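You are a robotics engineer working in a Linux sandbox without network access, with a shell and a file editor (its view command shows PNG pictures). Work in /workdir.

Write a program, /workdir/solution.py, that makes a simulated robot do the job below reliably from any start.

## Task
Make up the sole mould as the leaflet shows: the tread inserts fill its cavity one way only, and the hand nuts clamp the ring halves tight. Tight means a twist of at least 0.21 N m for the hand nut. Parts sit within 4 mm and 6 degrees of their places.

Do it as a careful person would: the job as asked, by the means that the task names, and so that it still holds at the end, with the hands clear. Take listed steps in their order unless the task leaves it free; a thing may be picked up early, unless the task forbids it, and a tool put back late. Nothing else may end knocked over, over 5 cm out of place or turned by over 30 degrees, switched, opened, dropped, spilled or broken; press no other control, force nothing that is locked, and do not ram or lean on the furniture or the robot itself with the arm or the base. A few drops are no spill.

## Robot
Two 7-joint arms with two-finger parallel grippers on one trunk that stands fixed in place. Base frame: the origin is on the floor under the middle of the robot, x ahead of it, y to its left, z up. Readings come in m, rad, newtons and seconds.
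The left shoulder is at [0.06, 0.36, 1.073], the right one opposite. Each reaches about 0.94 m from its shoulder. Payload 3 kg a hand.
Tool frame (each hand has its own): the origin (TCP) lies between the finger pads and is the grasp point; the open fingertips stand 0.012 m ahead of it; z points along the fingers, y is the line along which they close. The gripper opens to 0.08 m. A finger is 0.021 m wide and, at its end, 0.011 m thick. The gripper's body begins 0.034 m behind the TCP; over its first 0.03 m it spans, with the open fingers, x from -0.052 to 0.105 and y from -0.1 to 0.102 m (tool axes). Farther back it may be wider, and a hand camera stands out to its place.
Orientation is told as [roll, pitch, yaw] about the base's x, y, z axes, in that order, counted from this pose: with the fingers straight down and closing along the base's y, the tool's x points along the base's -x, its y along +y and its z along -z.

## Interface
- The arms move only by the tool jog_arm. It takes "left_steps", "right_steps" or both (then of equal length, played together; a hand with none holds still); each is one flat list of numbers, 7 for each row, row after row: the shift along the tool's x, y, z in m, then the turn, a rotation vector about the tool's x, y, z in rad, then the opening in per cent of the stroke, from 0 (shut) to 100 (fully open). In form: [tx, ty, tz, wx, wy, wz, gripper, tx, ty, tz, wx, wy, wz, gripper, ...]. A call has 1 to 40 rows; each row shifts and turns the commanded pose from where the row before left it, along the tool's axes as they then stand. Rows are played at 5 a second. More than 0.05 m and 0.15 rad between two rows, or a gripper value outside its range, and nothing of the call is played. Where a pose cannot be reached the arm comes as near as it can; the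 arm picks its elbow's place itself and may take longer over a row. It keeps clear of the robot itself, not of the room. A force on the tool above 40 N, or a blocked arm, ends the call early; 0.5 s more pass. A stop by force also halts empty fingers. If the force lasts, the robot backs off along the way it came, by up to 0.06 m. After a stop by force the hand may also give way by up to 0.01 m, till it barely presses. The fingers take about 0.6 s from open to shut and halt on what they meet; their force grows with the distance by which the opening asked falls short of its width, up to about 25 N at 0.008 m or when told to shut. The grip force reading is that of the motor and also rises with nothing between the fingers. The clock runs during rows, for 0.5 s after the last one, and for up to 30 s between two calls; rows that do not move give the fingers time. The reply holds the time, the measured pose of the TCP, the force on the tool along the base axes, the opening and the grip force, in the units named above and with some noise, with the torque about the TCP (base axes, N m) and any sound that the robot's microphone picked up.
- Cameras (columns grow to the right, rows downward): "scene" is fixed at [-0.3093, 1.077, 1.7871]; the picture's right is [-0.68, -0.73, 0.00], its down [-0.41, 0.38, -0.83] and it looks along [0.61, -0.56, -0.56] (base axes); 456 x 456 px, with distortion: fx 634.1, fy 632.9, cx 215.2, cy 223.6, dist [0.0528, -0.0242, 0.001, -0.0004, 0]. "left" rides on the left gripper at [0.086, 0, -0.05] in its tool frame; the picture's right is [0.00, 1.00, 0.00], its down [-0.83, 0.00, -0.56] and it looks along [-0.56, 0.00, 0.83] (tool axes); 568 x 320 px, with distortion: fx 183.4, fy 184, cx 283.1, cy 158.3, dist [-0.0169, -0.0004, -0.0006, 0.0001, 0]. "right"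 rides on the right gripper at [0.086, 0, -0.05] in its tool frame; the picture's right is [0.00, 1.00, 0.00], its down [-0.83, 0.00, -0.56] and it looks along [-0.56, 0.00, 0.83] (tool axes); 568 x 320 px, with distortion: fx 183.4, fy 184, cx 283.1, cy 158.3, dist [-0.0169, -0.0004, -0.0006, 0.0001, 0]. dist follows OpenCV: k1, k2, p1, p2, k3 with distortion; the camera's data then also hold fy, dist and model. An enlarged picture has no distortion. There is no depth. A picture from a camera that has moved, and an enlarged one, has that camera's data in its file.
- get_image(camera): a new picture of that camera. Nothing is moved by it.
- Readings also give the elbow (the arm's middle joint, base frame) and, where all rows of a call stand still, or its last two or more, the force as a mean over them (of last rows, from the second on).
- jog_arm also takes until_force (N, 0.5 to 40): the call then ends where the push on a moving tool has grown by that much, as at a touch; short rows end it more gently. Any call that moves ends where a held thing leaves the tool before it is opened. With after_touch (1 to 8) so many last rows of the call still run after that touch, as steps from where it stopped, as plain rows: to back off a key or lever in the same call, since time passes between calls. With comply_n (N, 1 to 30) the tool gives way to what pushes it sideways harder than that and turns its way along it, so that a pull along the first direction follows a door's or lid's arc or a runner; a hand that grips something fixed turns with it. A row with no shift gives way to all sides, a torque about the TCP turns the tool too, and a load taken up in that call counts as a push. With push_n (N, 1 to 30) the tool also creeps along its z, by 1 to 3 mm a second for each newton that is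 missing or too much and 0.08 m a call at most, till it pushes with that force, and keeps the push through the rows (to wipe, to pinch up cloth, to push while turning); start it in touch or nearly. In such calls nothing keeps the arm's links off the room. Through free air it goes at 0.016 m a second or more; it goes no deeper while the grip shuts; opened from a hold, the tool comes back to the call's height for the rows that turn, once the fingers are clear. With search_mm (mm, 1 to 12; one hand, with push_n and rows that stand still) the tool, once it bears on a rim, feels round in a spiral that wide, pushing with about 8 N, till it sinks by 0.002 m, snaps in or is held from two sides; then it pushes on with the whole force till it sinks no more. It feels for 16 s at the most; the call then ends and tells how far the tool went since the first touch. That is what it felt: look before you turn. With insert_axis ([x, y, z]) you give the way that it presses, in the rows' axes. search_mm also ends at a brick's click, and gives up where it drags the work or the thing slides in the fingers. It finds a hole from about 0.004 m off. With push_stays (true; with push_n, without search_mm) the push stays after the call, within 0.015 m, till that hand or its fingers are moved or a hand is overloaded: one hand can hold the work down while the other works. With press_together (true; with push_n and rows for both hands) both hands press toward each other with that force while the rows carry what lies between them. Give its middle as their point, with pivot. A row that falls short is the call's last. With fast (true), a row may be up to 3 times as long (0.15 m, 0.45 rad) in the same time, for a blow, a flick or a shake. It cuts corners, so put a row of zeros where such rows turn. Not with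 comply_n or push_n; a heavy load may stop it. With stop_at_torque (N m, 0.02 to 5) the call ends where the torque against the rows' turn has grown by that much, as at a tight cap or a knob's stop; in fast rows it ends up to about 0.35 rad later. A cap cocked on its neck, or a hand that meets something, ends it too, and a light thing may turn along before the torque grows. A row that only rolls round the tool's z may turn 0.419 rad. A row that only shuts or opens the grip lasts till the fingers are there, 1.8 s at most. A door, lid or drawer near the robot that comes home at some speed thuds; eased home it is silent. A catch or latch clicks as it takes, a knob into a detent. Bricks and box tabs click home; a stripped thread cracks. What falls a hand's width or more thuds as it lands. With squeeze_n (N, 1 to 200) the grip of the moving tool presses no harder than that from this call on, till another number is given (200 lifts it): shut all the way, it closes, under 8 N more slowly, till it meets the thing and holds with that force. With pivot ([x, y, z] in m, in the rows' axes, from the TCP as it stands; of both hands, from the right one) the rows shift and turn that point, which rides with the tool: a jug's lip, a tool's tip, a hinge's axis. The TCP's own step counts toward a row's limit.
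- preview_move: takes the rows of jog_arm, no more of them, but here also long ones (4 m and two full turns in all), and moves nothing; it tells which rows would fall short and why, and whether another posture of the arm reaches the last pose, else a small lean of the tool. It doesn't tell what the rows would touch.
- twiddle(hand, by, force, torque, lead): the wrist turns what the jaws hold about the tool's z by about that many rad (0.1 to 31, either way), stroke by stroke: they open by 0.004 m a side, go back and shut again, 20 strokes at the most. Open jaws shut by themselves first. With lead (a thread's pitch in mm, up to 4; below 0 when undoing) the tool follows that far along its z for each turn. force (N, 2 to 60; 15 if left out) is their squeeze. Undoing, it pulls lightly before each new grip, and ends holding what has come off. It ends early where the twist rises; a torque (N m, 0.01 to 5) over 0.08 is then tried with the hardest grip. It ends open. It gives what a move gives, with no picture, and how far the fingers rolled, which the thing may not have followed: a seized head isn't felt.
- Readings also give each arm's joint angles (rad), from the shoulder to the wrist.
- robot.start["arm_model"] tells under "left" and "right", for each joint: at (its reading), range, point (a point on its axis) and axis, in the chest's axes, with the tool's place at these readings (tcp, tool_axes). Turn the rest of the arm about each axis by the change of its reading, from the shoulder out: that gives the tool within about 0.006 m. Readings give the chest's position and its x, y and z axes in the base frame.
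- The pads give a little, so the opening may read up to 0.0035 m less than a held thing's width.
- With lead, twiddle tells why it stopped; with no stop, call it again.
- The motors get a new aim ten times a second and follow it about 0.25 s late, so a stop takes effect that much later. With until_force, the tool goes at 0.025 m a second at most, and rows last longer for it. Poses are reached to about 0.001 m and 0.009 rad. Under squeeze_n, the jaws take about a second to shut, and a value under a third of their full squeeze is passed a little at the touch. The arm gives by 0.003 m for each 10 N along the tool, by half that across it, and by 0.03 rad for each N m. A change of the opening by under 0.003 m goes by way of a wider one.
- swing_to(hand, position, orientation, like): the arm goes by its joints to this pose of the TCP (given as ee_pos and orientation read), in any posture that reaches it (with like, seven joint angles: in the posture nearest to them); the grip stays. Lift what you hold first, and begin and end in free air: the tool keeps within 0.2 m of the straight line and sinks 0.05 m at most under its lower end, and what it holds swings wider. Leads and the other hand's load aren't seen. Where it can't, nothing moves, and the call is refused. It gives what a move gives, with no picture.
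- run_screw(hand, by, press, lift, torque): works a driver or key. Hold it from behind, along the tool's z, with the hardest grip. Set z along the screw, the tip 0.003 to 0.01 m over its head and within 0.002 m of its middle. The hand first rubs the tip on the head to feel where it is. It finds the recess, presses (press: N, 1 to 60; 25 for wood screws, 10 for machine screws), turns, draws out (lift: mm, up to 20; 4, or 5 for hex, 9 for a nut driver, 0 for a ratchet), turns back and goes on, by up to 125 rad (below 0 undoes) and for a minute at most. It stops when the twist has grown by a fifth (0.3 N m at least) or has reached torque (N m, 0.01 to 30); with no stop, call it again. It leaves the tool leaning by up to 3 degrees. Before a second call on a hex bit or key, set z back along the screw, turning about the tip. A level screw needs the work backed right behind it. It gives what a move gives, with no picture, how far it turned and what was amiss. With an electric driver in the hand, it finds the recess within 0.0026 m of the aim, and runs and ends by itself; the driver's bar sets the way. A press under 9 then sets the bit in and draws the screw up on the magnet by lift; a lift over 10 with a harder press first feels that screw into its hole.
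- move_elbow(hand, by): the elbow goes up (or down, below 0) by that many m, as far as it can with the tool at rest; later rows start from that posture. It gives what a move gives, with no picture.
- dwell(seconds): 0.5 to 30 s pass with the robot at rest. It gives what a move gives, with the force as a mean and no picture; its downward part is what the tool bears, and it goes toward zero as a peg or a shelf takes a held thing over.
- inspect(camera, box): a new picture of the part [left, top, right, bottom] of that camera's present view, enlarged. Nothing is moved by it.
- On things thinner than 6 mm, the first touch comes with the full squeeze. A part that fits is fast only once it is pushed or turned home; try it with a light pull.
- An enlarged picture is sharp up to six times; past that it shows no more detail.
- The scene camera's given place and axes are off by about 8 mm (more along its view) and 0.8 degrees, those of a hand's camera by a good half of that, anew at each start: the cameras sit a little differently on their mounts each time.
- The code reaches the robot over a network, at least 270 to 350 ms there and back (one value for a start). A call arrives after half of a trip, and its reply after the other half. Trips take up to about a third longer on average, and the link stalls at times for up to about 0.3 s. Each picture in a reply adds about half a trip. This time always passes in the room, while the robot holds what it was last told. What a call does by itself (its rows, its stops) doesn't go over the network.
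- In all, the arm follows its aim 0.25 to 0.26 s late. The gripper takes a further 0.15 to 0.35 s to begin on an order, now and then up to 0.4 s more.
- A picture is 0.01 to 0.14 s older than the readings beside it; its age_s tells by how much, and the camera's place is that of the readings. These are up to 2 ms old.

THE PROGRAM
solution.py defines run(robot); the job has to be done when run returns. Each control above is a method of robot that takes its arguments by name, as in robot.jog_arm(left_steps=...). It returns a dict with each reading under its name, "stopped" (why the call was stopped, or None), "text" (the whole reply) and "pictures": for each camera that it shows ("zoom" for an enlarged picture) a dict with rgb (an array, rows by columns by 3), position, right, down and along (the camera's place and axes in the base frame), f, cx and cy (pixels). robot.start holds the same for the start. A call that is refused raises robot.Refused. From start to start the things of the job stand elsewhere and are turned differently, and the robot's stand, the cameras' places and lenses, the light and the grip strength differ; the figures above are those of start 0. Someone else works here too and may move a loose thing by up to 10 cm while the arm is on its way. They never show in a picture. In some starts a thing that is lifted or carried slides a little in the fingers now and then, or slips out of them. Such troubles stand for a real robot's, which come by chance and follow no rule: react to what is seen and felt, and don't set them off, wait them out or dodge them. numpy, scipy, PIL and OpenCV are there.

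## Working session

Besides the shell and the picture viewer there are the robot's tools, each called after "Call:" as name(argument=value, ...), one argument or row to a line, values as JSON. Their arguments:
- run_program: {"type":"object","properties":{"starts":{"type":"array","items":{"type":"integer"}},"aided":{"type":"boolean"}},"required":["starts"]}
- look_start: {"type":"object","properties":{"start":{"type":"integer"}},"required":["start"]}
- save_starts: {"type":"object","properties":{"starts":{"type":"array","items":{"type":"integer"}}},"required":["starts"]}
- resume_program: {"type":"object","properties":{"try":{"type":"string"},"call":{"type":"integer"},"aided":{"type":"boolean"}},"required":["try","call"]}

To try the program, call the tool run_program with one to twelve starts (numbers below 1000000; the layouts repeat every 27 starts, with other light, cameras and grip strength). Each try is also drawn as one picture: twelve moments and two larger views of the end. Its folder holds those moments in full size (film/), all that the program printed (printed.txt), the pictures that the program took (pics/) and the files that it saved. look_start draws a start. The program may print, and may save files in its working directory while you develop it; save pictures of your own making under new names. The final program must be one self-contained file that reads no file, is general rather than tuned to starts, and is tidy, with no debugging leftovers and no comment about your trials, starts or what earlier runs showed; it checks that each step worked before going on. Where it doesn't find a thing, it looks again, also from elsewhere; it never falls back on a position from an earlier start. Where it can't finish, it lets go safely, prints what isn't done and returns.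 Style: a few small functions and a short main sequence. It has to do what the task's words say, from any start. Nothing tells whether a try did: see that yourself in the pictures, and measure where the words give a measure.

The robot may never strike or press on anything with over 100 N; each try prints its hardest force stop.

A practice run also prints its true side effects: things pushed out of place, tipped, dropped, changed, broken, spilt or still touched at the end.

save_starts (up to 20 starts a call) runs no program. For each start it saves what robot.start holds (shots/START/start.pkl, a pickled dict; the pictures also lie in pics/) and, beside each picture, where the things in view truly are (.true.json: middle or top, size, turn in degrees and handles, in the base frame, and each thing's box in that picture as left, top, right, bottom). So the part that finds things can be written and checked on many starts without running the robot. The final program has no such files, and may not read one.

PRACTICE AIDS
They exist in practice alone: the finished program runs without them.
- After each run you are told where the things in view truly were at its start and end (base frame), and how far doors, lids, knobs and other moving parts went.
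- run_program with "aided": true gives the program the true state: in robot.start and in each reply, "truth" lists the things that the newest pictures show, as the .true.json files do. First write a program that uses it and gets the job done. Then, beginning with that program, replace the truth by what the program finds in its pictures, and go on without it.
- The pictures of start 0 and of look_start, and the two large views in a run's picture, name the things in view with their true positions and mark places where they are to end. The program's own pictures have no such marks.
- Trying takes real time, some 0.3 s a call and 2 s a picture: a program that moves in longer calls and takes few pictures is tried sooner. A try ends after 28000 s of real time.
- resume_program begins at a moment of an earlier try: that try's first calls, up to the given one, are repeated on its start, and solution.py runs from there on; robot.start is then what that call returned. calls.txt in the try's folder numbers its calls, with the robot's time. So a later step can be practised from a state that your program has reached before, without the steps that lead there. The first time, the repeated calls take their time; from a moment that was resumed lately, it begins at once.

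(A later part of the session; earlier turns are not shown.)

```bash
cd /workdir; cat src/e_finding.py
```

```text
# ---------------------------------------------------------------- finding things

LEFT, MIDDLE, RIGHT = (0.75, 0.31), (0.72, 0.0), (0.69, -0.31)
FAR_LEFT, FAR_RIGHT = (0.84, 0.1), (0.82, -0.28)
# Views of the mould: the camera's place ahead of it, to the arm's side and above it; lean and yaw.
MOULD_VIEWS = [(0, 0.12, 0.2, 0.4, PI), (0, -0.12, 0.2, 0.5, PI),
               (0.045, -0.095, 0.21, 0.3, PI + 0.8), (0.11, -0.07, 0.165, 0, PI),
               (0.11, 0.12, 0.165, 0, PI), (0, 0.11, 0.165, 0, PI / 2),
               (0, 0.08, 0.27, 0.3, PI / 2), (-0.06, 0.1, 0.19, 0.3, 0),
               (-0.11, -0.11, 0.165, 0, 0), (-0.07, -0.09, 0.165, 0, -0.9)]


def lookouts(arm, first):
    """Places to look at in turn: the first, then the others on the arm's side, nearest first."""
    zones = [zone for zone in (LEFT, MIDDLE, RIGHT, FAR_LEFT, FAR_RIGHT)
             if zone[1] * arm.sign > -0.2 and zone != first]
    zones.sort(key=lambda zone: apart(zone, first))
    return [np.array([*zone, BENCH]) for zone in [first] + zones]


def find_mould(arm):
    """Look at the mould from several sides, which also shows how the camera sits on the hand."""
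    rough = MOULD._replace(colour='grey')
    for lookout in lookouts(arm, MIDDLE):
        arm.aim(lookout, 0.39, 0.45)
        view = arm.look()
        pose = search([view], rough, upright([*lookout[:2], MOULD_TOP], -PI / 2),
                      (0.1, 0.1, 0.015, 0, 0, 0.2), 8000, 0.008)
        if contrast(view, rough, pose[None], 0.003).mean() < 0.4:
            continue
        pose[2], views = MOULD_TOP, []
        for ahead, aside, *stance in MOULD_VIEWS:
            arm.aim(pose[:3] + (ahead, aside * arm.sign, 0), *stance)
            views.append(arm.look())
        mould, mount, miss = adjust(views, pose)
        if miss < 0.4:
            arm.mould, arm.mount = mould, mount
            return
    raise Unfinished('the mould was not found')


def on_mould(arm, millimetres):
    return compose(arm.mould, upright(np.multiply(millimetres, MM)))


def inside_mould(arm, points):
    """How far inside the mould's outline points lie; below zero outside it."""
    local = place(inverse(arm.mould), points)[..., :2]
    return (np.multiply(MOULD_SIZE, MM / 2) - abs(local)).min(-1)


def floor_at(arm, point):
    return MOULD_TOP if inside_mould(arm, point[:3]) > 0 else BENCH


def radius(part):
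    return max(0.5 * np.ptp(part.edge[:, 0]) - 0.02, 0.045)


def rivals(part):
    """The other parts for which an insert might be taken."""
    return [other for other in INSERTS
            if part in INSERTS and other.colour == part.colour and other is not part]


def match_plate(view, shape, middle):
    """The level pose, at any yaw, of a plate whose middle is near a point; the share seen of it."""
    return locate([view], shape, lay_over(shape, middle, 0), (0.01, 0.01, 0, 0, 0, PI), 4000,
                  FLAT + [2])


def examine_plate(arm, part, guess):
    """The pose of an insert or ring half on the bench, unless what lies there is another part."""
    middle = place(guess, part.edge[:, :3].mean(0) * (1, 1, 0))
    view = arm.look(middle, radius(part))
    pose, share = match_plate(view, part, middle)
    plausible = share > 0.5 and abs(pose[2] - BENCH) < 0.015
    if plausible and all(match_plate(view, other, middle)[1] < share for other in rivals(part)):
        return upright(view.ground(view.project(pose[None, :3]), BENCH)[0], pose[5])


def lettering(view, plug):
    """The yaw of the number on the plug's top, or None if there is none on it."""
    grid = np.mgrid[-6:6:0.2, -6:6:0.2].reshape(2, -1).T * MM
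    grid = grid[np.linalg.norm(grid, axis=1) < 0.0058]
    points = plug[:3] + np.c_[grid, np.full(len(grid), PLUG.edge[0, 2])]
    red = sample(view.rgb[..., 0].copy(), view.project(points)[None])[0]
    ink = grid[red >= (red.max() + np.median(red)) / 2]
    if np.percentile(red, 90) > np.median(red) + 50:
        axes = np.linalg.eigh(np.cov(ink.T))[1]
        across, along = ((ink - ink.mean(0)) @ axes).T
        x, y = axes[:, 1] * -np.sign(along @ across ** 2)   # the first digit is the broader one
        return np.arctan2(y, x)


def examine_peg(arm, part, guess):
    """The pose of an upright round part, from straight above, or None if it isn't there."""
    top = raised(guess, part.edge[0, 2])
    arm.aim(top, 0.14)
    view = arm.look(top, 0.03)
    off = 0.003 if part is PILLAR else 0.012
    pose, share = locate([view], part, guess, (off, off, 0, 0, 0, 0), 2000, (0, 1))
    yaw = lettering(view, pose) if part is PLUG else guess[5]
    if share > 0.55 and coloured(view, part, pose) > 0.4 and yaw is not None:
        return upright(pose[:3], yaw)


def rack(view):
    """The places in the tray's rack that still hold a pillar."""
    for patch in view.patches(TRAY, TRAY_TOP):
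        tray, share = locate([view], TRAY, upright(patch.mean(0), -PI / 2),
                             (0.015, 0.015, 0, 0, 0, 0.2), 4000)
        if share > 0.4:
            return [compose(tray, upright(np.multiply(foot, MM))) for foot in RACK]
    return []


def guesses(arm, part):
    """Where, off the mould, a whole picture suggests that the part may be."""
    view = arm.look()
    if part is PILLAR:
        return rack(view)
    level, top = (BENCH, 0.008) if part.seat else (TRAY_TOP, 0.018)
    middles = [patch.mean(0) - UP * top for patch in view.patches(part, level + top)]
    return [lay_over(part, middle, -PI / 2) for middle in middles if inside_mould(arm, middle) < 0]


def look_round(arm, part, zone):
    """The pose of a part that waits off the mould, in its zone or in another one."""
    for lookout in lookouts(arm, zone):
        arm.aim(lookout, *((0.36, 0.4) if part.seat else (0.25, 0.3)))
        for guess in guesses(arm, part):
            pose = (examine_plate if part.seat else examine_peg)(arm, part, guess)
            if pose is not None:
                return pose


def find(arm, part, zone, trail):
    """The part's pose: look where the hand may have left it, then all round."""
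    arm.opening = 0.08
    looks = [(look_near if part.seat else look_for_peg, spot) for spot in trail]
    looks += [(look_round, zone)] + [(look_for_tumbled, spot) for spot in trail if part in INSERTS]
    for look, spot in looks:
        pose = look(arm, part, spot)
        if pose is not None:
            return pose


def free_spot(arm):
    """A place on the mat, in easy reach, that has room for an insert."""
    arm.aim(np.array([*LEFT, BENCH]), 0.36, 0.4)
    view = arm.look()
    x, y = np.mgrid[0.58:0.86:0.002, 0.15:0.53:0.002]
    grid = np.stack([x, y, np.full_like(x, BENCH)], -1)
    taken = np.uint8(~(sample(np.float32(view.mask('mat')), view.project(grid)) > 0.5))
    room = cv2.distanceTransform(1 - cv2.morphologyEx(taken, cv2.MORPH_OPEN, np.ones((7, 7))),
                                 cv2.DIST_L2, 3)
    merit = np.minimum(room * 0.002, 0.06) - 0.15 * np.hypot(2 * (x - 0.7), y - 0.32)
    return grid.reshape(-1, 3)[merit.argmax()]


def stereo(arm, point, size):
    """Two enlarged pictures from above, one from each side of a point."""
    views, arm.opening = [], 0.08
    for aside in (0.05, -0.05):
        arm.aim(np.array([point[0], point[1] + aside, MOULD_TOP]), 0.17)
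        views.append(arm.look(point, size))
    return views


def best_of(fits):
    return max(fits, key=lambda pose_and_share: pose_and_share[1])


def settle(views, part, pose):
    """A plate's pose close to this one, level or not, and the share of its outline that is seen."""
    slant = 0.25 if part in INSERTS else 0.05
    return locate(views, part, pose, (0.005, 0.005, 0.005, slant, slant, 0.1), 3000, range(6))


def look_near(arm, part, spot):
    """The pose of a plate that has come to rest near this pose, or None if it isn't there."""
    def attempt(shape, position, across, height):
        return settle(views, shape, search(views, shape, upright(position, spot[5]),
                                           (across, across, height, slant, slant, spin), 8000))

    def closely(shape):
        return best_of([attempt(shape, position, 0.006, 0.004) for _ in range(4)])
    views = stereo(arm, spot, radius(part) + 0.035)
    slant, spin = (0.3, PI) if part in INSERTS else (0.1, 0.4)
    rough = best_of([settle(views, part, spot)]
                    + [attempt(part, spot[:3] + (x, y, 0), 0.015, 0.023)
                       for x in (-0.028, 0, 0.028) for y in (-0.028, 0, 0.028)])
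    position = rough[0][:3]
    pose, share = best_of([rough, closely(part)])
    if share < 0.55 or any(closely(other)[1] > share for other in rivals(part)):
        return None
    flat = tilt(pose) < 0.07 and pose[2] < BENCH + 0.005
    return upright((*pose[:2], BENCH), pose[5]) if flat else pose


def look_for_tumbled(arm, part, spot):
    """The pose of an insert that rests on its edge or its knob near a spot, or None."""
    def attempt(pitch, shape):
        pose = search([view], shape, upright(spot), (reach, reach, 0.01, 0, 0, PI), count)
        return np.r_[pose[:4], pitch, pose[5]], contrast(view, shape, pose[None], 1.5 * MM).mean()
    for reach, count in ((0.045, 12000), (0.008, 3000)):
        spot = np.r_[spot[:2], floor_at(arm, spot)]
        arm.aim(spot, 0.3)
        view = arm.look(spot, reach + 0.035)
        spot, clearness = best_of([attempt(*rest) for rest in tumbles(part)])
    standing = max(match_plate(view, other, spot[:3])[1] for other in rivals(part))
    if clearness > 0.65 and standing < 0.55:
        return spot


def survey(arm):
    """Pictures of the tray and of the mould, always from the same two places."""
    views, arm.opening = [], 0.08
    for y in (-0.26, 0):
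        arm.aim(np.array([0.72, y, BENCH]), 0.28, 0.35)
        views.append(arm.look(np.array([0.7, y, TRAY_TOP]), 0.12))
    return views


def changed_since(arm, before):
    """The largest patches that have changed since a survey, with a point for each pixel."""
    patches = []
    for old, new in zip(before, survey(arm)):
        for pixels in changes(old, new):
            high, low = new.ground(pixels, MOULD_TOP + 0.008), new.ground(pixels, TRAY_TOP)
            patches.append(high if inside_mould(arm, high.mean(0)) > 0 else low)
    patches = [patch for patch in sorted(patches, key=len)[:-5:-1] if len(patch) > 60]
    return sorted(patches, key=lambda patch: apart(patch.mean(0), on_mould(arm, PERCH)) > 0.02)


def look_for_peg(arm, part, patch):
    """The pose of a round part that stands or lies loose in a patch, or None if there is none."""
    spot = patch.mean(0)
    views = stereo(arm, spot, 0.045)
    arm.aim(spot, 0.16)
    above = arm.look(spot)
    fixed = place(arm.mould, np.multiply(PILLAR_HOLES + STUDS, MM))
    for pitch, shape, least in RESTS[part.name][:3 if len(patch) > 350 else 1]:
        pose = search(views + [above] * 2, shape, upright(spot, -1.1),
                      (0.015, 0.015, 0.02, 0, 0, PI / 2 * (pitch == LYING)), 15000)
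        clear = contrast(above, shape, pose[None], MM).mean() > least
        if clear and min(apart(pose, at) for at in fixed) > 0.005:
            if pitch != STANDING:
                return np.r_[pose[:4], pitch, pose[5]]
            pose = fit(views + [above], shape, upright(pose[:3], -PI / 2), range(3))[0]
            pose = examine_peg(arm, part, pose)
            if pose is not None:
                return pose


def plug_hole(arm):
    """The hole in the waist insert, as it lies now."""
    seat = on_mould(arm, WAIST.seat)
    for height in (0.17, 0.15, 0.19):
        arm.aim(seat, height)
        pose, share = locate([arm.look(seat)], WAIST, seat)
        if share > 0.4:
            return compose(pose, upright(np.multiply(PLUG_HOLE, MM)))
    raise Unfinished('the waist insert is not in its seat')


def seat_of(arm, part, spot):
    return plug_hole(arm) if part is PLUG else on_mould(arm, spot)


def seen_down(arm, part, seat):
    """The pose of a part that is seen down in its seat or close by; None if it isn't."""
    if not part.seat:
        return examine_peg(arm, part, seat)
    views = stereo(arm, seat, radius(part))
    pose, share = settle(views, part, seat)
    level = locate(views, part, seat, (0.005, 0.005, 0.003, 0, 0, 0.1), 1500, FLAT + [2])
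    if level[1] > share - 0.05:
        pose, share = level
    seen = share > 0.45 and max(coloured(view, part, pose) for view in views) > 0.6
    if seen and pose[2] < seat[2] + 0.005 and tilt(pose) < 0.09:
        return upright((*pose[:2], seat[2]), pose[5])


def close_to(pose, seat, distance, angle):
    return apart(pose, seat) < distance and abs(wrap(pose[5] - seat[5])) < angle


def sits(arm, part, seat):
    """Whether the part is seen down in its seat."""
    pose = seen_down(arm, part, seat)
    allowed = 0.0035 if part in INSERTS + [PLUG] else 0.004
    return pose is not None and close_to(pose, seat, allowed, PI if part is PLUG else 0.08)
```

```bash
cd /workdir; cat src/f_handling.py
```

```text
# ---------------------------------------------------------------- handling

TRIES = 12
HOVER = 0.055
LEANS = np.arange(0, 0.65, 0.1)
TAPS = np.r_[[(0, 0)], polygon(3, 6)[[0, 3, 1, 4, 2, 5]], polygon(6, 10)] * MM
TIGHT = 0.3                                         # N m, with a margin over the 0.21 asked for
STROKE = 2.7                                        # rad that a nut is turned in one grip
PITCH = 1.25                                        # of the studs' thread, in mm


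def grip_on(part, yaw, lean):
    """The hand's pose in the part's frame. A leaning hand stands back and a little higher."""
    back = 0.01 * np.sin(lean)
    return np.r_[back * np.cos(yaw), back * np.sin(yaw), part.height + 0.4 * back, 0, lean, yaw]


def askew(part, grip):
    """How far the closing fingers will turn an insert to make it square with them."""
    return wrap((grip[5] - part.yaws[0]) * part.sides) / part.sides if part in INSERTS else 0


def hindrance(arm, part, pose, grip):
    """How far a grip on a part in this pose is out of reach or runs a finger into something."""
    hand = compose(pose, grip)
    tips = place(hand, np.c_[box(0.026, part.width + 0.054), np.full(4, -0.0135)])
    overlap = np.minimum(inside_mould(arm, tips), MOULD_TOP - 0.008 - tips[:, 2])
    failed = sum(apart(hand, other) < 0.009 and abs(np.sin(hand[5] - other[5])) < 0.35
                 for other in arm.blocked)
    return arm.shortfall(hand) + max(overlap.max(), 0) + 0.005 * failed


def direct_grip(arm, part, pose, seat):
    """The plainest grip that serves both here and at the seat, and how far it falls short."""
    def cost(grip):
        return hindrance(arm, part, pose, grip) + arm.shortfall(compose(seat, grip))
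    stances = [(lean, 0) for lean in (LEANS[:2] if part in INSERTS else LEANS)]
    if part in RINGS:
        stances += [(lean, way * off) for lean in (0.6, 0.7) for off in (0.15, 0.3, 0.4)
                    for way in (1, -1)]
    best = min((grip_on(part, yaw + off, lean) for lean, off in stances for yaw in part.yaws),
               key=cost)
    return best, cost(best)


def awkward(arm, part, pose, seat):
    """Whether a round part is cocked in its hole, or stands where its usual grip doesn't get it."""
    grip = direct_grip(arm, part, pose, seat)[0]
    return 0.0035 < apart(pose, seat) < 0.012 or hindrance(arm, part, pose, grip) > 0.002


def any_grip(arm, part, pose):
    """The handiest grip that gets an insert from where it lies."""
    def cost(grip):
        return 100 * hindrance(arm, part, pose, grip) + grip[4] + 3 * abs(askew(part, grip))
    return min((grip_on(part, yaw, lean) for lean in LEANS for yaw in np.arange(24) * PI / 12),
               key=cost)


def approach(arm, part, pose, grip):
    """Hover over a part and make sure that it is still there. Tell its pose as seen from there."""
    if arm.wound_up():
        arm.park()
    arm.opening, arm.grip = part.width + 0.014 + 0.02 * abs(askew(part, grip)), grip
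    if not arm.travel(compose(pose, raised(grip, HOVER))):
        raise Trouble('it is out of reach')
    if part is PILLAR:
        return pose
    view = arm.look(pose, radius(part))
    seen, share = locate([view], part, pose) if part.seat else (pose, coloured(view, part, pose))
    if share < 0.4:
        raise Trouble('it is no longer where it was seen')
    return seen if pose[2] == BENCH else pose


def grasp(arm, part, pose, grip):
    """Close the fingers on a part. Tell the pose in which the hand found it."""
    pose = approach(arm, part, pose, grip)
    hand = compose(pose, grip)
    arm.go(compose(pose, raised(grip, 0.026)))
    if arm.feel(-0.026 * turn(pose)[:, 2], 2):
        arm.go(raised(arm.pose, MM))
    if arm.pose[2] > hand[2] + 0.008:
        arm.blocked.append(hand)
        raise Trouble('the fingers came down on something')
    before = arm.pose[:3]
    arm.set_fingers(0)
    if not -0.003 < arm.width - part.width < 0.003 + 0.015 * abs(askew(part, grip)):
        raise Trouble('the fingers did not close on it')
    off, closing = (before + arm.pose[:3]) / 2 - hand[:3], turn(hand)[:, 1]
    hand[:3] += off - closing * (off @ closing)
    if arm.width < part.width + MM:
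        pose = compose(pose, upright((0, 0, 0), askew(part, grip)))
    arm.holding, arm.grip = True, compose(inverse(pose), hand)
    return pose


def pick(arm, part, pose, grip):
    pose = grasp(arm, part, pose, grip)
    arm.go(raised(arm.pose, 0.02), 0.005)
    return pose


def check_grip(arm, part):
    """See how a ring half really lies in the fingers."""
    view = arm.look(arm.pose, 0.2)
    pose, share = locate([view], part, compose(arm.pose, inverse(arm.grip)),
                         (0.006, 0.006, 0.006, 0.2, 0.04, 0.2), 6000, range(6))
    if share > 0.5:
        arm.grip = compose(inverse(pose), arm.pose)


def tap(arm, part, hand):
    """Come down lightly toward a pose. Tell whether the held part got past the seat's rim."""
    arm.line_up(raised(hand, part.depth + 0.006))
    arm.feel(-UP * (part.depth + 0.01), 5)
    return arm.pose[2] < hand[2] + part.depth - MM


def lower(arm, part, seat):
    """Lower the held part into a seat, feeling for the way in. Tell whether it went in."""
    if not arm.travel(raised(compose(seat, arm.grip), part.depth + 0.025)):
        return False
    if part in RINGS:
        check_grip(arm, part)
    hand = compose(seat, arm.grip)
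    for x, y in TAPS if part in (PLUG, NUT) else TAPS[:1]:
        if tap(arm, part, hand + (x, y, 0, 0, 0, 0)):
            break
    for options in (dict(comply_n=1), dict(search_mm=3)):
        if arm.pose[2] > hand[2] + 0.0028:
            arm.press(14, **options)
    down = arm.pose[2] < hand[2] + 0.005 or part is NUT and arm.feel(UP * 0.004, 4)
    return down and apart(arm.pose, hand) < 0.012


def slide(arm, goal):
    """Slide the held part over the cavity's floor to a pose, as far as there is room."""
    line, hand = [arm.pose[:2]], compose(goal, arm.grip)
    arm.go(raised(arm.pose, MM))
    line.append(arm.pose[:2])
    shift = hand[:2] - np.mean(line, axis=0)
    arm.go(np.r_[arm.pose[:2] + shift, arm.pose[2], hand[3:]], MM, until_force=4)


def let_go(arm):
    """Open the fingers a little and lift them clear."""
    arm.set_fingers(max(arm.opening, arm.width + 0.006))
    arm.go(raised(arm.pose, HOVER))


def set_down(arm):
    """Lower what the hand may hold until it rests on something, and let go."""
    if arm.holding:
        arm.holding = False
        arm.feel(UP * (BENCH + 0.012 - arm.pose[2]), 3)
    let_go(arm)


@contextmanager
def recovering(arm, part):
    """Where a step runs into trouble, tell of it and free the hand."""
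    try:
        yield
    except Trouble as trouble:
        print(f'{part.name}: {trouble}')
        set_down(arm)


def set_aside(arm, part, pose, seat):
    """Move an insert to a free spot, and turn it so that one grip takes it on to its seat."""
    def cost(goal):
        hand = arm.unwound(compose(goal, arm.grip))
        short = arm.shortfall(hand) + direct_grip(arm, part, goal, seat)[1]
        return 100 * short + abs(hand[5] - arm.pose[5])
    spot = free_spot(arm)
    pick(arm, part, pose, any_grip(arm, part, pose))
    goal = min((upright(spot, yaw) for yaw in np.arange(24) * PI / 12), key=cost)
    arm.travel(raised(compose(goal, arm.grip), 0.015))
    set_down(arm)
    return goal


def scoop(arm, hand, width):
    """Come down round something until the fingers touch what it rests on; grip it and lift it."""
    arm.opening = width + 0.012
    if not arm.travel(np.r_[hand[:2], 0.825, hand[3:]]):
        raise Trouble('it is out of reach')
    arm.feel(UP * (BENCH + 0.008 - arm.pose[2]), 2)
    arm.go(raised(arm.pose, MM))
    arm.set_fingers(0)
    if not width / 2 < arm.width < width + 0.004:
        arm.blocked.append(hand)
        raise Trouble('the fingers did not close on it')
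    arm.holding, arm.blocked = True, []
    arm.go(raised(arm.pose, 0.02), 0.005)


def perch(arm, part, pose):
    """Move a part that can't be taken as it is to the mould's near edge.

    One that has fallen is tipped by a quarter turn on the way, if the grip allows it.
    """
    def endwise(grip):
        return abs(np.sin(grip[5])) > 0.5

    def width(grip):
        return length if lying and endwise(grip) else across

    def tips(grip):
        return pose[4] and grip[4] < 0 and (not lying or grip[5] == PI and grip[0] > 0)

    def cost(grip):
        hindered = hindrance(arm, part._replace(width=width(grip)), level, grip)
        unusual = abs(grip[4]) + 0.5 * endwise(grip) + 100 * abs(grip[0])
        return 1000 * hindered + unusual - 2 * bool(tips(grip))
    lying, length = pose[4] == LYING, part.edge[-1, 2]
    across = min(np.ptp(part.edge[:, :2], axis=0).max() + 0.006, 0.07) if part.seat else part.width
    level = upright((*pose[:2], floor_at(arm, pose)), pose[5])
    along, aside = length / 2 + 0.002, 0.008
    stances = [(way * off * lying, 0, yaw) for off in (0.008, along) for yaw in (0, PI)
               for way in (1, -1)]
    stances += [(0, way * aside * lying, yaw) for yaw in (PI / 2, -PI / 2) for way in (1, -1)]
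    grip = min((np.array([x, y, 0.014, 0, lean, yaw]) for x, y, yaw in stances
                for lean in (-0.2, 0, 0.3, 0.6)), key=cost)
    scoop(arm, compose(level, grip), width(grip))
    spot = on_mould(arm, PERCH)[:3] + UP * 0.086
    if tips(grip):
        arm.travel(np.r_[spot + UP * 0.014, 0, grip[4] + PI / 2, PI])
    else:
        arm.travel(compose(upright(spot, (PI / 2 if endwise(grip) else PI) - grip[5]), grip))
    arm.go(raised(arm.pose, -0.04), 0.01)
    set_down(arm)


def twist(arm, stud, way=1, squeeze=15):
    """Run the nut between the fingers down, or off. Tell whether it came tight.

    Before each stroke the fingers are centred barely open, so that they pass the ring's handle.
    """
    hand = np.r_[stud[:2], arm.pose[2], compose(stud, grip_on(NUT, PI, 0))[3:]]
    arm.set_fingers(NUT.width + 0.008)
    for stroke in range(24):
        arm.go(raised(hand, -way * stroke * STROKE / (2 * PI) * PITCH * MM))
        stop = arm.read(arm.robot.twiddle(hand=arm.side, by=STROKE * way, lead=PITCH * way,
                                          force=squeeze, torque=TIGHT if way > 0 else 3 * TIGHT))
        if stop:
            break
    return 'rose to the torque' in stop


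def reach_nut(arm, stud):
    """Feel for a nut on the stud and put the fingers round it. Tell how high its top is, if any."""
    arm.opening = 0.014
    arm.travel(raised(compose(stud, grip_on(NUT, PI, 0)), 0.025))
    arm.feel(-UP * 0.035, 3)
    top = arm.pose[2] - 0.012
    if top > stud[2] + 0.004:
        arm.go(raised(arm.pose, 0.005))
        arm.set_fingers(NUT.width + 0.014)
        arm.feel(UP * (top + MM - arm.pose[2]), 3)
        return top


def fastened(arm, stud):
    """Whether a nut is down on the stud and tight. One that stays high is run off and on again."""
    for attempt in range(4):
        top = reach_nut(arm, stud)
        if top is None:
            return False
        down = top < stud[2] + 0.016
        if attempt and not down:
            twist(arm, stud, -1, 60)
        tight = twist(arm, stud, 1, 60 if down else 15)
        let_go(arm)
        if down and tight:
            return True
    raise Unfinished('a hand nut would not go down and come tight')


def bring(arm, part, pose, seat):
    """Take a part from its pose to its seat."""
    pose = pick(arm, part, pose, direct_grip(arm, part, pose, seat)[0])
    if not lower(arm, part, compose(seat, upright(part.free)) if part in INSERTS else seat):
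        if lower(arm, part, pose):
            let_go(arm)
        raise Trouble('it did not go in')
    if part in INSERTS:
        slide(arm, compose(seat, upright(-0.2 * part.free)))
    if part is NUT:
        twist(arm, seat)
    let_go(arm)


def way_back(arm, source):
    """Poses on the way that the hand has come, where a part may have left it."""
    way = np.r_[source[:2] - arm.pose[:2], 0, 0, 0, 0]
    length = np.linalg.norm(way) + 1e-6
    last = upright((*arm.pose[:2], 0.763), arm.pose[5] - arm.grip[5])
    return [last + way * back / length for back in (0, 0.06, 0.12) if back < length + 0.03]


def put(arm, part, spot, zone):
    """Put a part in its seat and check it. After any trouble, look for it anew and try again."""
    seat, before, trail = seat_of(arm, part, spot), None if part.seat else survey(arm), []
    for _ in range(TRIES):
        pose = find(arm, part, zone, trail)
        if pose is not None:
            with recovering(arm, part):
                if pose[4] >= LYING or not part.seat and awkward(arm, part, pose, seat):
                    perch(arm, part, pose)
                else:
                    if part in INSERTS and direct_grip(arm, part, pose, seat)[1] > 0:
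                        pose = set_aside(arm, part, pose, seat)
                    bring(arm, part, pose, seat)
            trail = way_back(arm, pose)
        seat = seat_of(arm, part, spot)
        if fastened(arm, seat) if part is NUT else sits(arm, part, seat):
            return
        if not part.seat:
            trail = changed_since(arm, before)
    raise Unfinished(f'the {part.name} ' + ('was not found' if pose is None else 'did not go in'))


def true_up(arm, part, spot):
    """Slide a seated insert or plug back to its place, if it has been pushed aside or turned."""
    seat = on_mould(arm, spot)
    for allowed in (0.0025, 0.003, 0.003, 0.0035, 0.0035):
        pose = seen_down(arm, part, seat)
        if pose is None:
            continue
        if close_to(pose, seat, allowed, 24 * allowed):
            return
        grip = direct_grip(arm, part, pose, seat)[0]
        if part is PLUG:
            grip[5] -= wrap(pose[5] - seat[5]) / 2
        with recovering(arm, part):
            grasp(arm, part, pose, grip)
            slide(arm, seat)
            let_go(arm)
    print(f'The {part.name} may be a little off its place.')


def withdraw(arm):
    """Put down what the hand may still hold and take the hand clear."""
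    try:
        if arm.holding:
            set_down(arm)
        arm.park()
    except (Trouble, arm.robot.Refused) as reason:
        print(f'The {arm.side} hand could not be taken clear: {reason}')


def leaflet(left, right):
    """The steps in their order: what to do, with which arm and part, its seat and its zone."""
    plug_spot = tuple(np.add(WAIST.seat, PLUG_HOLE))
    inserts = [(left, part, part.seat) for part in INSERTS]
    steps = [(put, *each, LEFT) for each in inserts] + [(true_up, *each) for each in inserts]
    steps += [(put, right, PLUG, plug_spot, RIGHT), (true_up, right, PLUG, plug_spot)]
    steps += [(true_up, *each) for each in inserts if each[1] is not WAIST]
    steps += [(put, right, PILLAR, foot, RIGHT) for foot in PILLAR_HOLES]
    steps += [(put, left, BLUE_RING, BLUE_RING.seat, FAR_LEFT),
              (put, right, RED_RING, RED_RING.seat, FAR_RIGHT)]
    return steps + [(put, right, NUT, stud, RIGHT) for stud in STUDS]


def run(robot):
    left, right = Arm(robot, 'left'), Arm(robot, 'right')
    steps = leaflet(left, right)
    try:
        for arm, other in ((right, left), (left, right)):
            other.park()
            find_mould(arm)
        while steps:
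            action, arm, *details = steps[0]
            (right if arm is left else left).park()
            action(arm, *details)
            del steps[0]
    except (Unfinished, Trouble, robot.Refused) as reason:
        left_over = [part.name for action, _, part, *_ in steps if action is put]
        print(f'Stopped: {reason}. Not done:', ', '.join(left_over))
    withdraw(left)
    withdraw(right)
```

Call:
run_program(
  starts=[0,1,2,4,5,6],
  aided=true,
)

```text
start 0: the program ran to its end; ended at 2987 s after 1242 calls; force stops 0; side effects: none; picture: runs/037_start0/film.png
truly, at the start (base frame, m): heel tip insert middle [0.723, 0.326, 0.75], turned 70.0 degrees; heel insert middle [0.836, 0.246, 0.75], turned -92.0 degrees; waist insert middle [0.63, 0.423, 0.75], turned -62.0 degrees; size plug middle [0.638, -0.312, 0.767], turned -89.0 degrees; ball insert middle [0.883, 0.42, 0.75], turned -22.0 degrees; ball insert middle [0.616, 0.189, 0.75], turned -26.0 degrees; tread insert middle [0.731, 0.419, 0.75], turned -89.0 degrees; tread insert middle [0.88, 0.341, 0.75], turned 128.0 degrees; toe insert middle [0.637, 0.267, 0.75], turned -120.0 degrees; toe insert middle [0.761, 0.198, 0.75], turned -126.0 degrees; guide pillar middle [0.698, -0.249, 0.763], turned -90.0 degrees; guide pillar middle [0.698, -0.293, 0.763], turned -90.0 degrees; guide pillar middle [0.698, -0.337, 0.763], turned -90.0 degrees; guide pillar middle [0.698, -0.381, 0.763], turned -90.0 degrees; ring half middle [0.889, 0.039, 0.755], turned -89.0 degrees; ring half middle [0.824, -0.286, 0.755], turned -93.0 degrees
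truly, at the end (base frame, m): heel tip insert middle [0.691, 0.1, 0.77], turned -90.0 degrees; heel insert middle [0.689, 0.064, 0.77], turned -90.0 degrees; waist insert middle [0.69, 0.02, 0.77], turned -90.0 degrees; size plug middle [0.638, -0.312, 0.767], turned -89.0 degrees; ball insert middle [0.672, -0.027, 0.77], turned -90.0 degrees; ball insert middle [0.712, -0.026, 0.77], turned -90.0 degrees; tread insert middle [0.758, 0.104, 0.781], turned -123.0 degrees; tread insert middle [0.714, -0.063, 0.77], turned -90.0 degrees; toe insert middle [0.654, 0.034, 0.777], turned 68.0 degrees; toe insert middle [0.631, -0.07, 0.786], turned 167.0 degrees; guide pillar middle [0.698, -0.249, 0.763], turned -90.0 degrees; guide pillar middle [0.698, -0.293, 0.763], turned -90.0 degrees; guide pillar middle [0.698, -0.337, 0.763], turned -90.0 degrees; guide pillar middle [0.698, -0.381, 0.763], turned -90.0 degrees; ring half middle [0.889, 0.039, 0.755], turned -89.0 degrees; ring half middle [0.824, -0.286, 0.755], turned -93.0 degrees
heel tip insert: it slipped out of the fingers (forced)
far toe insert: it slipped out of the fingers (forced)
near toe insert: it slipped out of the fingers (forced)
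near toe insert: the fingers did not close on it
SKIPPED lost twice near toe insert
far tread insert: it slipped out of the fingers (forced)
near tread insert: it slipped out of the fingers (forced)
near tread insert: the fingers did not close on it
near tread insert: the fingers did not close on it
near tread insert: the fingers did not close on it
SKIPPED lost twice near tread insert
far ball insert: it slipped out of the fingers (forced)
near ball insert: it slipped out of the fingers (forced)

start 1: the program ran to its end; ended at 3079 s after 1229 calls; force stops 0; side effects: none; picture: runs/037_start1/film.png
truly, at the start (base frame, m): heel tip insert middle [0.722, 0.331, 0.75], turned 72.0 degrees; heel insert middle [0.843, 0.251, 0.75], turned -58.0 degrees; waist insert middle [0.634, 0.417, 0.75], turned -77.0 degrees; size plug middle [0.645, -0.32, 0.767], turned -83.0 degrees; ball insert middle [0.931, 0.32, 0.75], turned 28.0 degrees; ball insert middle [0.648, 0.25, 0.75], turned -35.0 degrees; tread insert middle [0.739, 0.42, 0.75], turned -116.0 degrees; tread insert middle [0.833, 0.336, 0.75], turned 157.0 degrees; toe insert middle [0.61, 0.324, 0.75], turned -126.0 degrees; toe insert middle [0.755, 0.238, 0.75], turned -88.0 degrees; guide pillar middle [0.698, -0.249, 0.763], turned -90.0 degrees; guide pillar middle [0.698, -0.293, 0.763], turned -90.0 degrees; guide pillar middle [0.698, -0.337, 0.763], turned -90.0 degrees; guide pillar middle [0.698, -0.381, 0.763], turned -90.0 degrees; ring half middle [0.892, 0.049, 0.755], turned -76.0 degrees; ring half middle [0.912, -0.276, 0.755], turned -80.0 degrees
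truly, at the end (base frame, m): heel tip insert middle [0.69, 0.1, 0.77], turned -90.0 degrees; heel insert middle [0.689, 0.063, 0.77], turned -90.0 degrees; waist insert middle [0.69, 0.019, 0.77], turned -89.0 degrees; size plug middle [0.645, -0.32, 0.767], turned -83.0 degrees; ball insert middle [0.711, 0.049, 0.786], turned -129.0 degrees; ball insert middle [0.631, -0.081, 0.78], turned 7.0 degrees; tread insert middle [0.643, 0.119, 0.783], turned -13.0 degrees; tread insert middle [0.792, 0.239, 0.753], turned -85.0 degrees; toe insert middle [0.671, -0.078, 0.773], turned 161.0 degrees; toe insert middle [0.713, -0.102, 0.77], turned -90.0 degrees; guide pillar middle [0.698, -0.249, 0.763], turned -90.0 degrees; guide pillar middle [0.698, -0.293, 0.763], turned -90.0 degrees; guide pillar middle [0.698, -0.337, 0.763], turned -90.0 degrees; guide pillar middle [0.698, -0.381, 0.763], turned -90.0 degrees; ring half middle [0.892, 0.049, 0.755], turned -76.0 degrees; ring half middle [0.912, -0.276, 0.755], turned -80.0 degrees
heel tip insert: it slipped out of the fingers (forced)
far toe insert: it slipped out of the fingers (forced)
near toe insert: it slipped out of the fingers (forced)
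far tread insert: it slipped out of the fingers (forced)
SKIPPED lost twice far tread insert
near tread insert: it slipped out of the fingers (forced)
SKIPPED lost twice near tread insert
far ball insert: it slipped out of the fingers (forced)
near ball insert: it slipped out of the fingers (forced)
near ball insert: it is no longer where it was seen
SKIPPED the near ball insert did not go in

start 2: the program ran to its end; ended at 6048 s after 2399 calls; force stops 0; side effects: none; picture: runs/037_start2/film.png
truly, at the start (base frame, m): heel tip insert middle [0.723, 0.326, 0.75], turned 70.0 degrees; heel insert middle [0.795, 0.249, 0.75], turned -82.0 degrees; waist insert middle [0.637, 0.413, 0.75], turned -65.0 degrees; size plug middle [0.649, -0.324, 0.767], turned -92.0 degrees; ball insert middle [0.866, 0.396, 0.75], turned 8.0 degrees; ball insert middle [0.605, 0.222, 0.75], turned -2.0 degrees; tread insert middle [0.729, 0.423, 0.75], turned -96.0 degrees; tread insert middle [0.888, 0.255, 0.75], turned -167.0 degrees; toe insert middle [0.61, 0.293, 0.75], turned -126.0 degrees; toe insert middle [0.725, 0.247, 0.75], turned -106.0 degrees; guide pillar middle [0.698, -0.249, 0.763], turned -90.0 degrees; guide pillar middle [0.698, -0.293, 0.763], turned -90.0 degrees; guide pillar middle [0.698, -0.337, 0.763], turned -90.0 degrees; guide pillar middle [0.698, -0.381, 0.763], turned -90.0 degrees; ring half middle [0.845, 0.054, 0.755], turned -76.0 degrees; ring half middle [0.863, -0.3, 0.755], turned -105.0 degrees
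truly, at the end (base frame, m): heel tip insert middle [0.703, -0.075, 0.77], turned -159.0 degrees; heel insert middle [0.689, 0.061, 0.77], turned -90.0 degrees; waist insert middle [0.691, 0.018, 0.77], turned -90.0 degrees; size plug middle [0.649, -0.324, 0.767], turned -92.0 degrees; ball insert middle [0.673, -0.026, 0.77], turned -90.0 degrees; ball insert middle [0.712, -0.027, 0.77], turned -90.0 degrees; tread insert middle [0.636, -0.082, 0.786], turned 90.0 degrees; tread insert middle [0.71, 0.358, 0.75], turned -76.0 degrees; toe insert middle [0.679, -0.098, 0.77], turned -91.0 degrees; toe insert middle [0.718, 0.06, 0.783], turned -25.0 degrees; guide pillar middle [0.698, -0.249, 0.763], turned -90.0 degrees; guide pillar middle [0.698, -0.293, 0.763], turned -90.0 degrees; guide pillar middle [0.698, -0.337, 0.763], turned -90.0 degrees; guide pillar middle [0.698, -0.381, 0.763], turned -90.0 degrees; ring half middle [0.845, 0.054, 0.755], turned -76.0 degrees; ring half middle [0.863, -0.3, 0.755], turned -105.0 degrees
heel tip insert: it slipped out of the fingers (forced)
heel insert: it is no longer where it was seen
far toe insert: it slipped out of the fingers (forced)
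far toe insert: the fingers did not close on it
far toe insert: the fingers did not close on it
far toe insert: the fingers did not close on it
far toe insert: the fingers did not close on it
far toe insert: the fingers did not close on it
SKIPPED lost twice far toe insert
near toe insert: it slipped out of the fingers (forced)
near toe insert: it did not go in
near toe insert: it did not go in
near toe insert: it did not go in
far tread insert: it slipped out of the fingers (forced)
far tread insert: it did not go in
far tread insert: it did not go in
far tread insert: it did not go in
far tread insert: it did not go in
far tread insert: it did not go in
far tread insert: it did not go in
far tread insert: it did not go in
far tread insert: it did not go in
far tread insert: it did not go in
far tread insert: it did not go in
far tread insert: it did not go in
SKIPPED the far tread insert did not go in
near tread insert: it slipped out of the fingers (forced)
SKIPPED the near tread insert did not go in
far ball insert: it slipped out of the fingers (forced)
near ball insert: it slipped out of the fingers (forced)

start 4: the program ran to its end; ended at 3898 s after 1470 calls; force stops 0; side effects: none; picture: runs/037_start4/film.png
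truly, at the start (base frame, m): heel tip insert middle [0.717, 0.328, 0.75], turned 90.0 degrees; heel insert middle [0.833, 0.239, 0.75], turned -75.0 degrees; waist insert middle [0.658, 0.418, 0.75], turned -65.0 degrees; size plug middle [0.662, -0.328, 0.767], turned -88.0 degrees; ball insert middle [0.877, 0.384, 0.75], turned 23.0 degrees; ball insert middle [0.609, 0.195, 0.75], turned -39.0 degrees; tread insert middle [0.745, 0.391, 0.75], turned -90.0 degrees; tread insert middle [0.798, 0.322, 0.75], turned 155.0 degrees; toe insert middle [0.64, 0.305, 0.75], turned -132.0 degrees; toe insert middle [0.758, 0.254, 0.75], turned -98.0 degrees; guide pillar middle [0.698, -0.249, 0.763], turned -90.0 degrees; guide pillar middle [0.698, -0.293, 0.763], turned -90.0 degrees; guide pillar middle [0.698, -0.337, 0.763], turned -90.0 degrees; guide pillar middle [0.698, -0.381, 0.763], turned -90.0 degrees; ring half middle [0.891, 0.035, 0.755], turned -98.0 degrees; ring half middle [0.871, -0.294, 0.755], turned -101.0 degrees
truly, at the end (base frame, m): heel tip insert middle [0.691, 0.1, 0.77], turned -93.0 degrees; heel insert middle [0.689, 0.062, 0.77], turned -90.0 degrees; waist insert middle [0.69, 0.018, 0.77], turned -90.0 degrees; size plug middle [0.662, -0.328, 0.767], turned -88.0 degrees; ball insert middle [0.671, -0.026, 0.77], turned -90.0 degrees; ball insert middle [0.644, 0.29, 0.752], turned 160.0 degrees; tread insert middle [0.781, 0.187, 0.75], turned -25.0 degrees; tread insert middle [0.624, -0.083, 0.78], turned -4.0 degrees; toe insert middle [0.681, -0.1, 0.77], turned -90.0 degrees; toe insert middle [0.631, -0.083, 0.801], turned -87.0 degrees; guide pillar middle [0.698, -0.249, 0.763], turned -90.0 degrees; guide pillar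 middle [0.698, -0.293, 0.763], turned -90.0 degrees; guide pillar middle [0.698, -0.337, 0.763], turned -90.0 degrees; guide pillar middle [0.698, -0.381, 0.763], turned -90.0 degrees; ring half middle [0.891, 0.035, 0.755], turned -98.0 degrees; ring half middle [0.871, -0.294, 0.755], turned -101.0 degrees
heel tip insert: it slipped out of the fingers (forced)
far toe insert: it slipped out of the fingers (forced)
far toe insert: the fingers did not close on it
far toe insert: the fingers did not close on it
far toe insert: the fingers did not close on it
SKIPPED lost twice far toe insert
near toe insert: it slipped out of the fingers (forced)
far tread insert: it is no longer where it was seen
far tread insert: it slipped out of the fingers (forced)
SKIPPED the far tread insert did not go in
near tread insert: it slipped out of the fingers (forced)
SKIPPED lost twice near tread insert
far ball insert: it slipped out of the fingers (forced)
SKIPPED lost twice far ball insert
near ball insert: it slipped out of the fingers (forced)

start 5: the program ran to its end; ended at 3821 s after 1483 calls; force stops 0; side effects: none; picture: runs/037_start5/film.png
truly, at the start (base frame, m): heel tip insert middle [0.726, 0.351, 0.75], turned 71.0 degrees; heel insert middle [0.811, 0.111, 0.75], turned -88.0 degrees; waist insert middle [0.634, 0.44, 0.75], turned -70.0 degrees; size plug middle [0.648, -0.309, 0.767], turned -73.0 degrees; ball insert middle [0.857, 0.394, 0.75], turned -4.0 degrees; ball insert middle [0.616, 0.201, 0.75], turned -11.0 degrees; tread insert middle [0.733, 0.436, 0.75], turned -96.0 degrees; tread insert middle [0.751, 0.272, 0.75], turned 169.0 degrees; toe insert middle [0.641, 0.303, 0.75], turned -99.0 degrees; toe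 insert middle [0.822, 0.217, 0.75], turned -75.0 degrees; guide pillar middle [0.698, -0.249, 0.763], turned -90.0 degrees; guide pillar middle [0.698, -0.293, 0.763], turned -90.0 degrees; guide pillar middle [0.698, -0.337, 0.763], turned -90.0 degrees; guide pillar middle [0.698, -0.381, 0.763], turned -90.0 degrees; ring half middle [0.911, 0.074, 0.755], turned -92.0 degrees; ring half middle [0.911, -0.267, 0.755], turned -81.0 degrees
truly, at the end (base frame, m): heel tip insert middle [0.623, -0.08, 0.784], turned 170.0 degrees; heel insert middle [0.689, 0.065, 0.77], turned -91.0 degrees; waist insert middle [0.69, 0.019, 0.77], turned -91.0 degrees; size plug middle [0.648, -0.309, 0.767], turned -73.0 degrees; ball insert middle [0.673, -0.026, 0.77], turned -89.0 degrees; ball insert middle [0.722, -0.056, 0.772], turned -72.0 degrees; tread insert middle [0.676, -0.063, 0.77], turned -89.0 degrees; tread insert middle [0.701, 0.333, 0.753], turned -116.0 degrees; toe insert middle [0.633, 0.183, 0.756], turned 0.0 degrees; toe insert middle [0.862, 0.143, 0.753], turned -2.0 degrees; guide pillar middle [0.698, -0.249, 0.763], turned -90.0 degrees; guide pillar middle [0.698, -0.293, 0.763], turned -90.0 degrees; guide pillar middle [0.698, -0.337, 0.763], turned -90.0 degrees; guide pillar middle [0.698, -0.381, 0.763], turned -90.0 degrees; ring half middle [0.911, 0.074, 0.755], turned -92.0 degrees; ring half middle [0.911, -0.267, 0.755], turned -81.0 degrees
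heel tip insert: it slipped out of the fingers (forced)
SKIPPED lost twice heel tip insert
waist insert: it is no longer where it was seen
far toe insert: it slipped out of the fingers (forced)
far toe insert: the fingers did not close on it
far toe insert: the fingers did not close on it
SKIPPED lost twice far toe insert
near toe insert: it slipped out of the fingers (forced)
near toe insert: the fingers did not close on it
near toe insert: the fingers did not close on it
near toe insert: the fingers did not close on it
SKIPPED lost twice near toe insert
far tread insert: it slipped out of the fingers (forced)
SKIPPED lost twice far tread insert
near tread insert: it slipped out of the fingers (forced)
SKIPPED lost twice far ball insert
near ball insert: it slipped out of the fingers (forced)

start 6: the program ran to its end; ended at 2787 s after 1175 calls; force stops 1, the hardest at 40 N; side effects: none; picture: runs/037_start6/film.png
truly, at the start (base frame, m): heel tip insert middle [0.718, 0.31, 0.75], turned 77.0 degrees; heel insert middle [0.822, 0.245, 0.75], turned -95.0 degrees; waist insert middle [0.647, 0.451, 0.75], turned -52.0 degrees; size plug middle [0.664, -0.312, 0.767], turned -100.0 degrees; ball insert middle [0.839, 0.386, 0.75], turned -9.0 degrees; ball insert middle [0.629, 0.189, 0.75], turned -37.0 degrees; tread insert middle [0.734, 0.391, 0.75], turned -85.0 degrees; tread insert middle [0.903, 0.33, 0.75], turned -180.0 degrees; toe insert middle [0.622, 0.319, 0.75], turned -148.0 degrees; toe insert middle [0.713, 0.234, 0.75], turned -105.0 degrees; guide pillar middle [0.698, -0.249, 0.763], turned -90.0 degrees; guide pillar middle [0.698, -0.293, 0.763], turned -90.0 degrees; guide pillar middle [0.698, -0.337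, 0.763], turned -90.0 degrees; guide pillar middle [0.698, -0.381, 0.763], turned -90.0 degrees; ring half middle [0.895, 0.046, 0.755], turned -110.0 degrees; ring half middle [0.829, -0.33, 0.755], turned -104.0 degrees
truly, at the end (base frame, m): heel tip insert middle [0.624, -0.092, 0.78], turned 89.0 degrees; heel insert middle [0.689, 0.063, 0.77], turned -90.0 degrees; waist insert middle [0.579, -0.104, 0.75], turned 12.0 degrees; size plug middle [0.664, -0.312, 0.767], turned -100.0 degrees; ball insert middle [0.818, 0.246, 0.753], turned 46.0 degrees; ball insert middle [0.711, -0.025, 0.77], turned -89.0 degrees; tread insert middle [0.675, -0.062, 0.77], turned -90.0 degrees; tread insert middle [0.713, -0.061, 0.77], turned -90.0 degrees; toe insert middle [0.681, -0.099, 0.77], turned -89.0 degrees; toe insert middle [0.618, -0.048, 0.778], turned 152.0 degrees; guide pillar middle [0.698, -0.249, 0.763], turned -90.0 degrees; guide pillar middle [0.698, -0.293, 0.763], turned -90.0 degrees; guide pillar middle [0.698, -0.337, 0.763], turned -90.0 degrees; guide pillar middle [0.698, -0.381, 0.763], turned -90.0 degrees; ring half middle [0.895, 0.046, 0.755], turned -110.0 degrees; ring half middle [0.829, -0.33, 0.755], turned -104.0 degrees
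heel tip insert: it slipped out of the fingers (forced)
far toe insert: it slipped out of the fingers (forced)
far toe insert: stopped in row 1 (left hand): the force on the tool passed its limit at 40 N (the readings are from after the stop); the commanded pose is now the measured one
far toe insert: it slipped out of the fingers
SKIPPED lost twice far toe insert
near toe insert: it slipped out of the fingers (forced)
far tread insert: it slipped out of the fingers (forced)
near tread insert: it slipped out of the fingers (forced)
far ball insert: it slipped out of the fingers (forced)
near ball insert: it slipped out of the fingers (forced)
SKIPPED lost twice near ball insert
```

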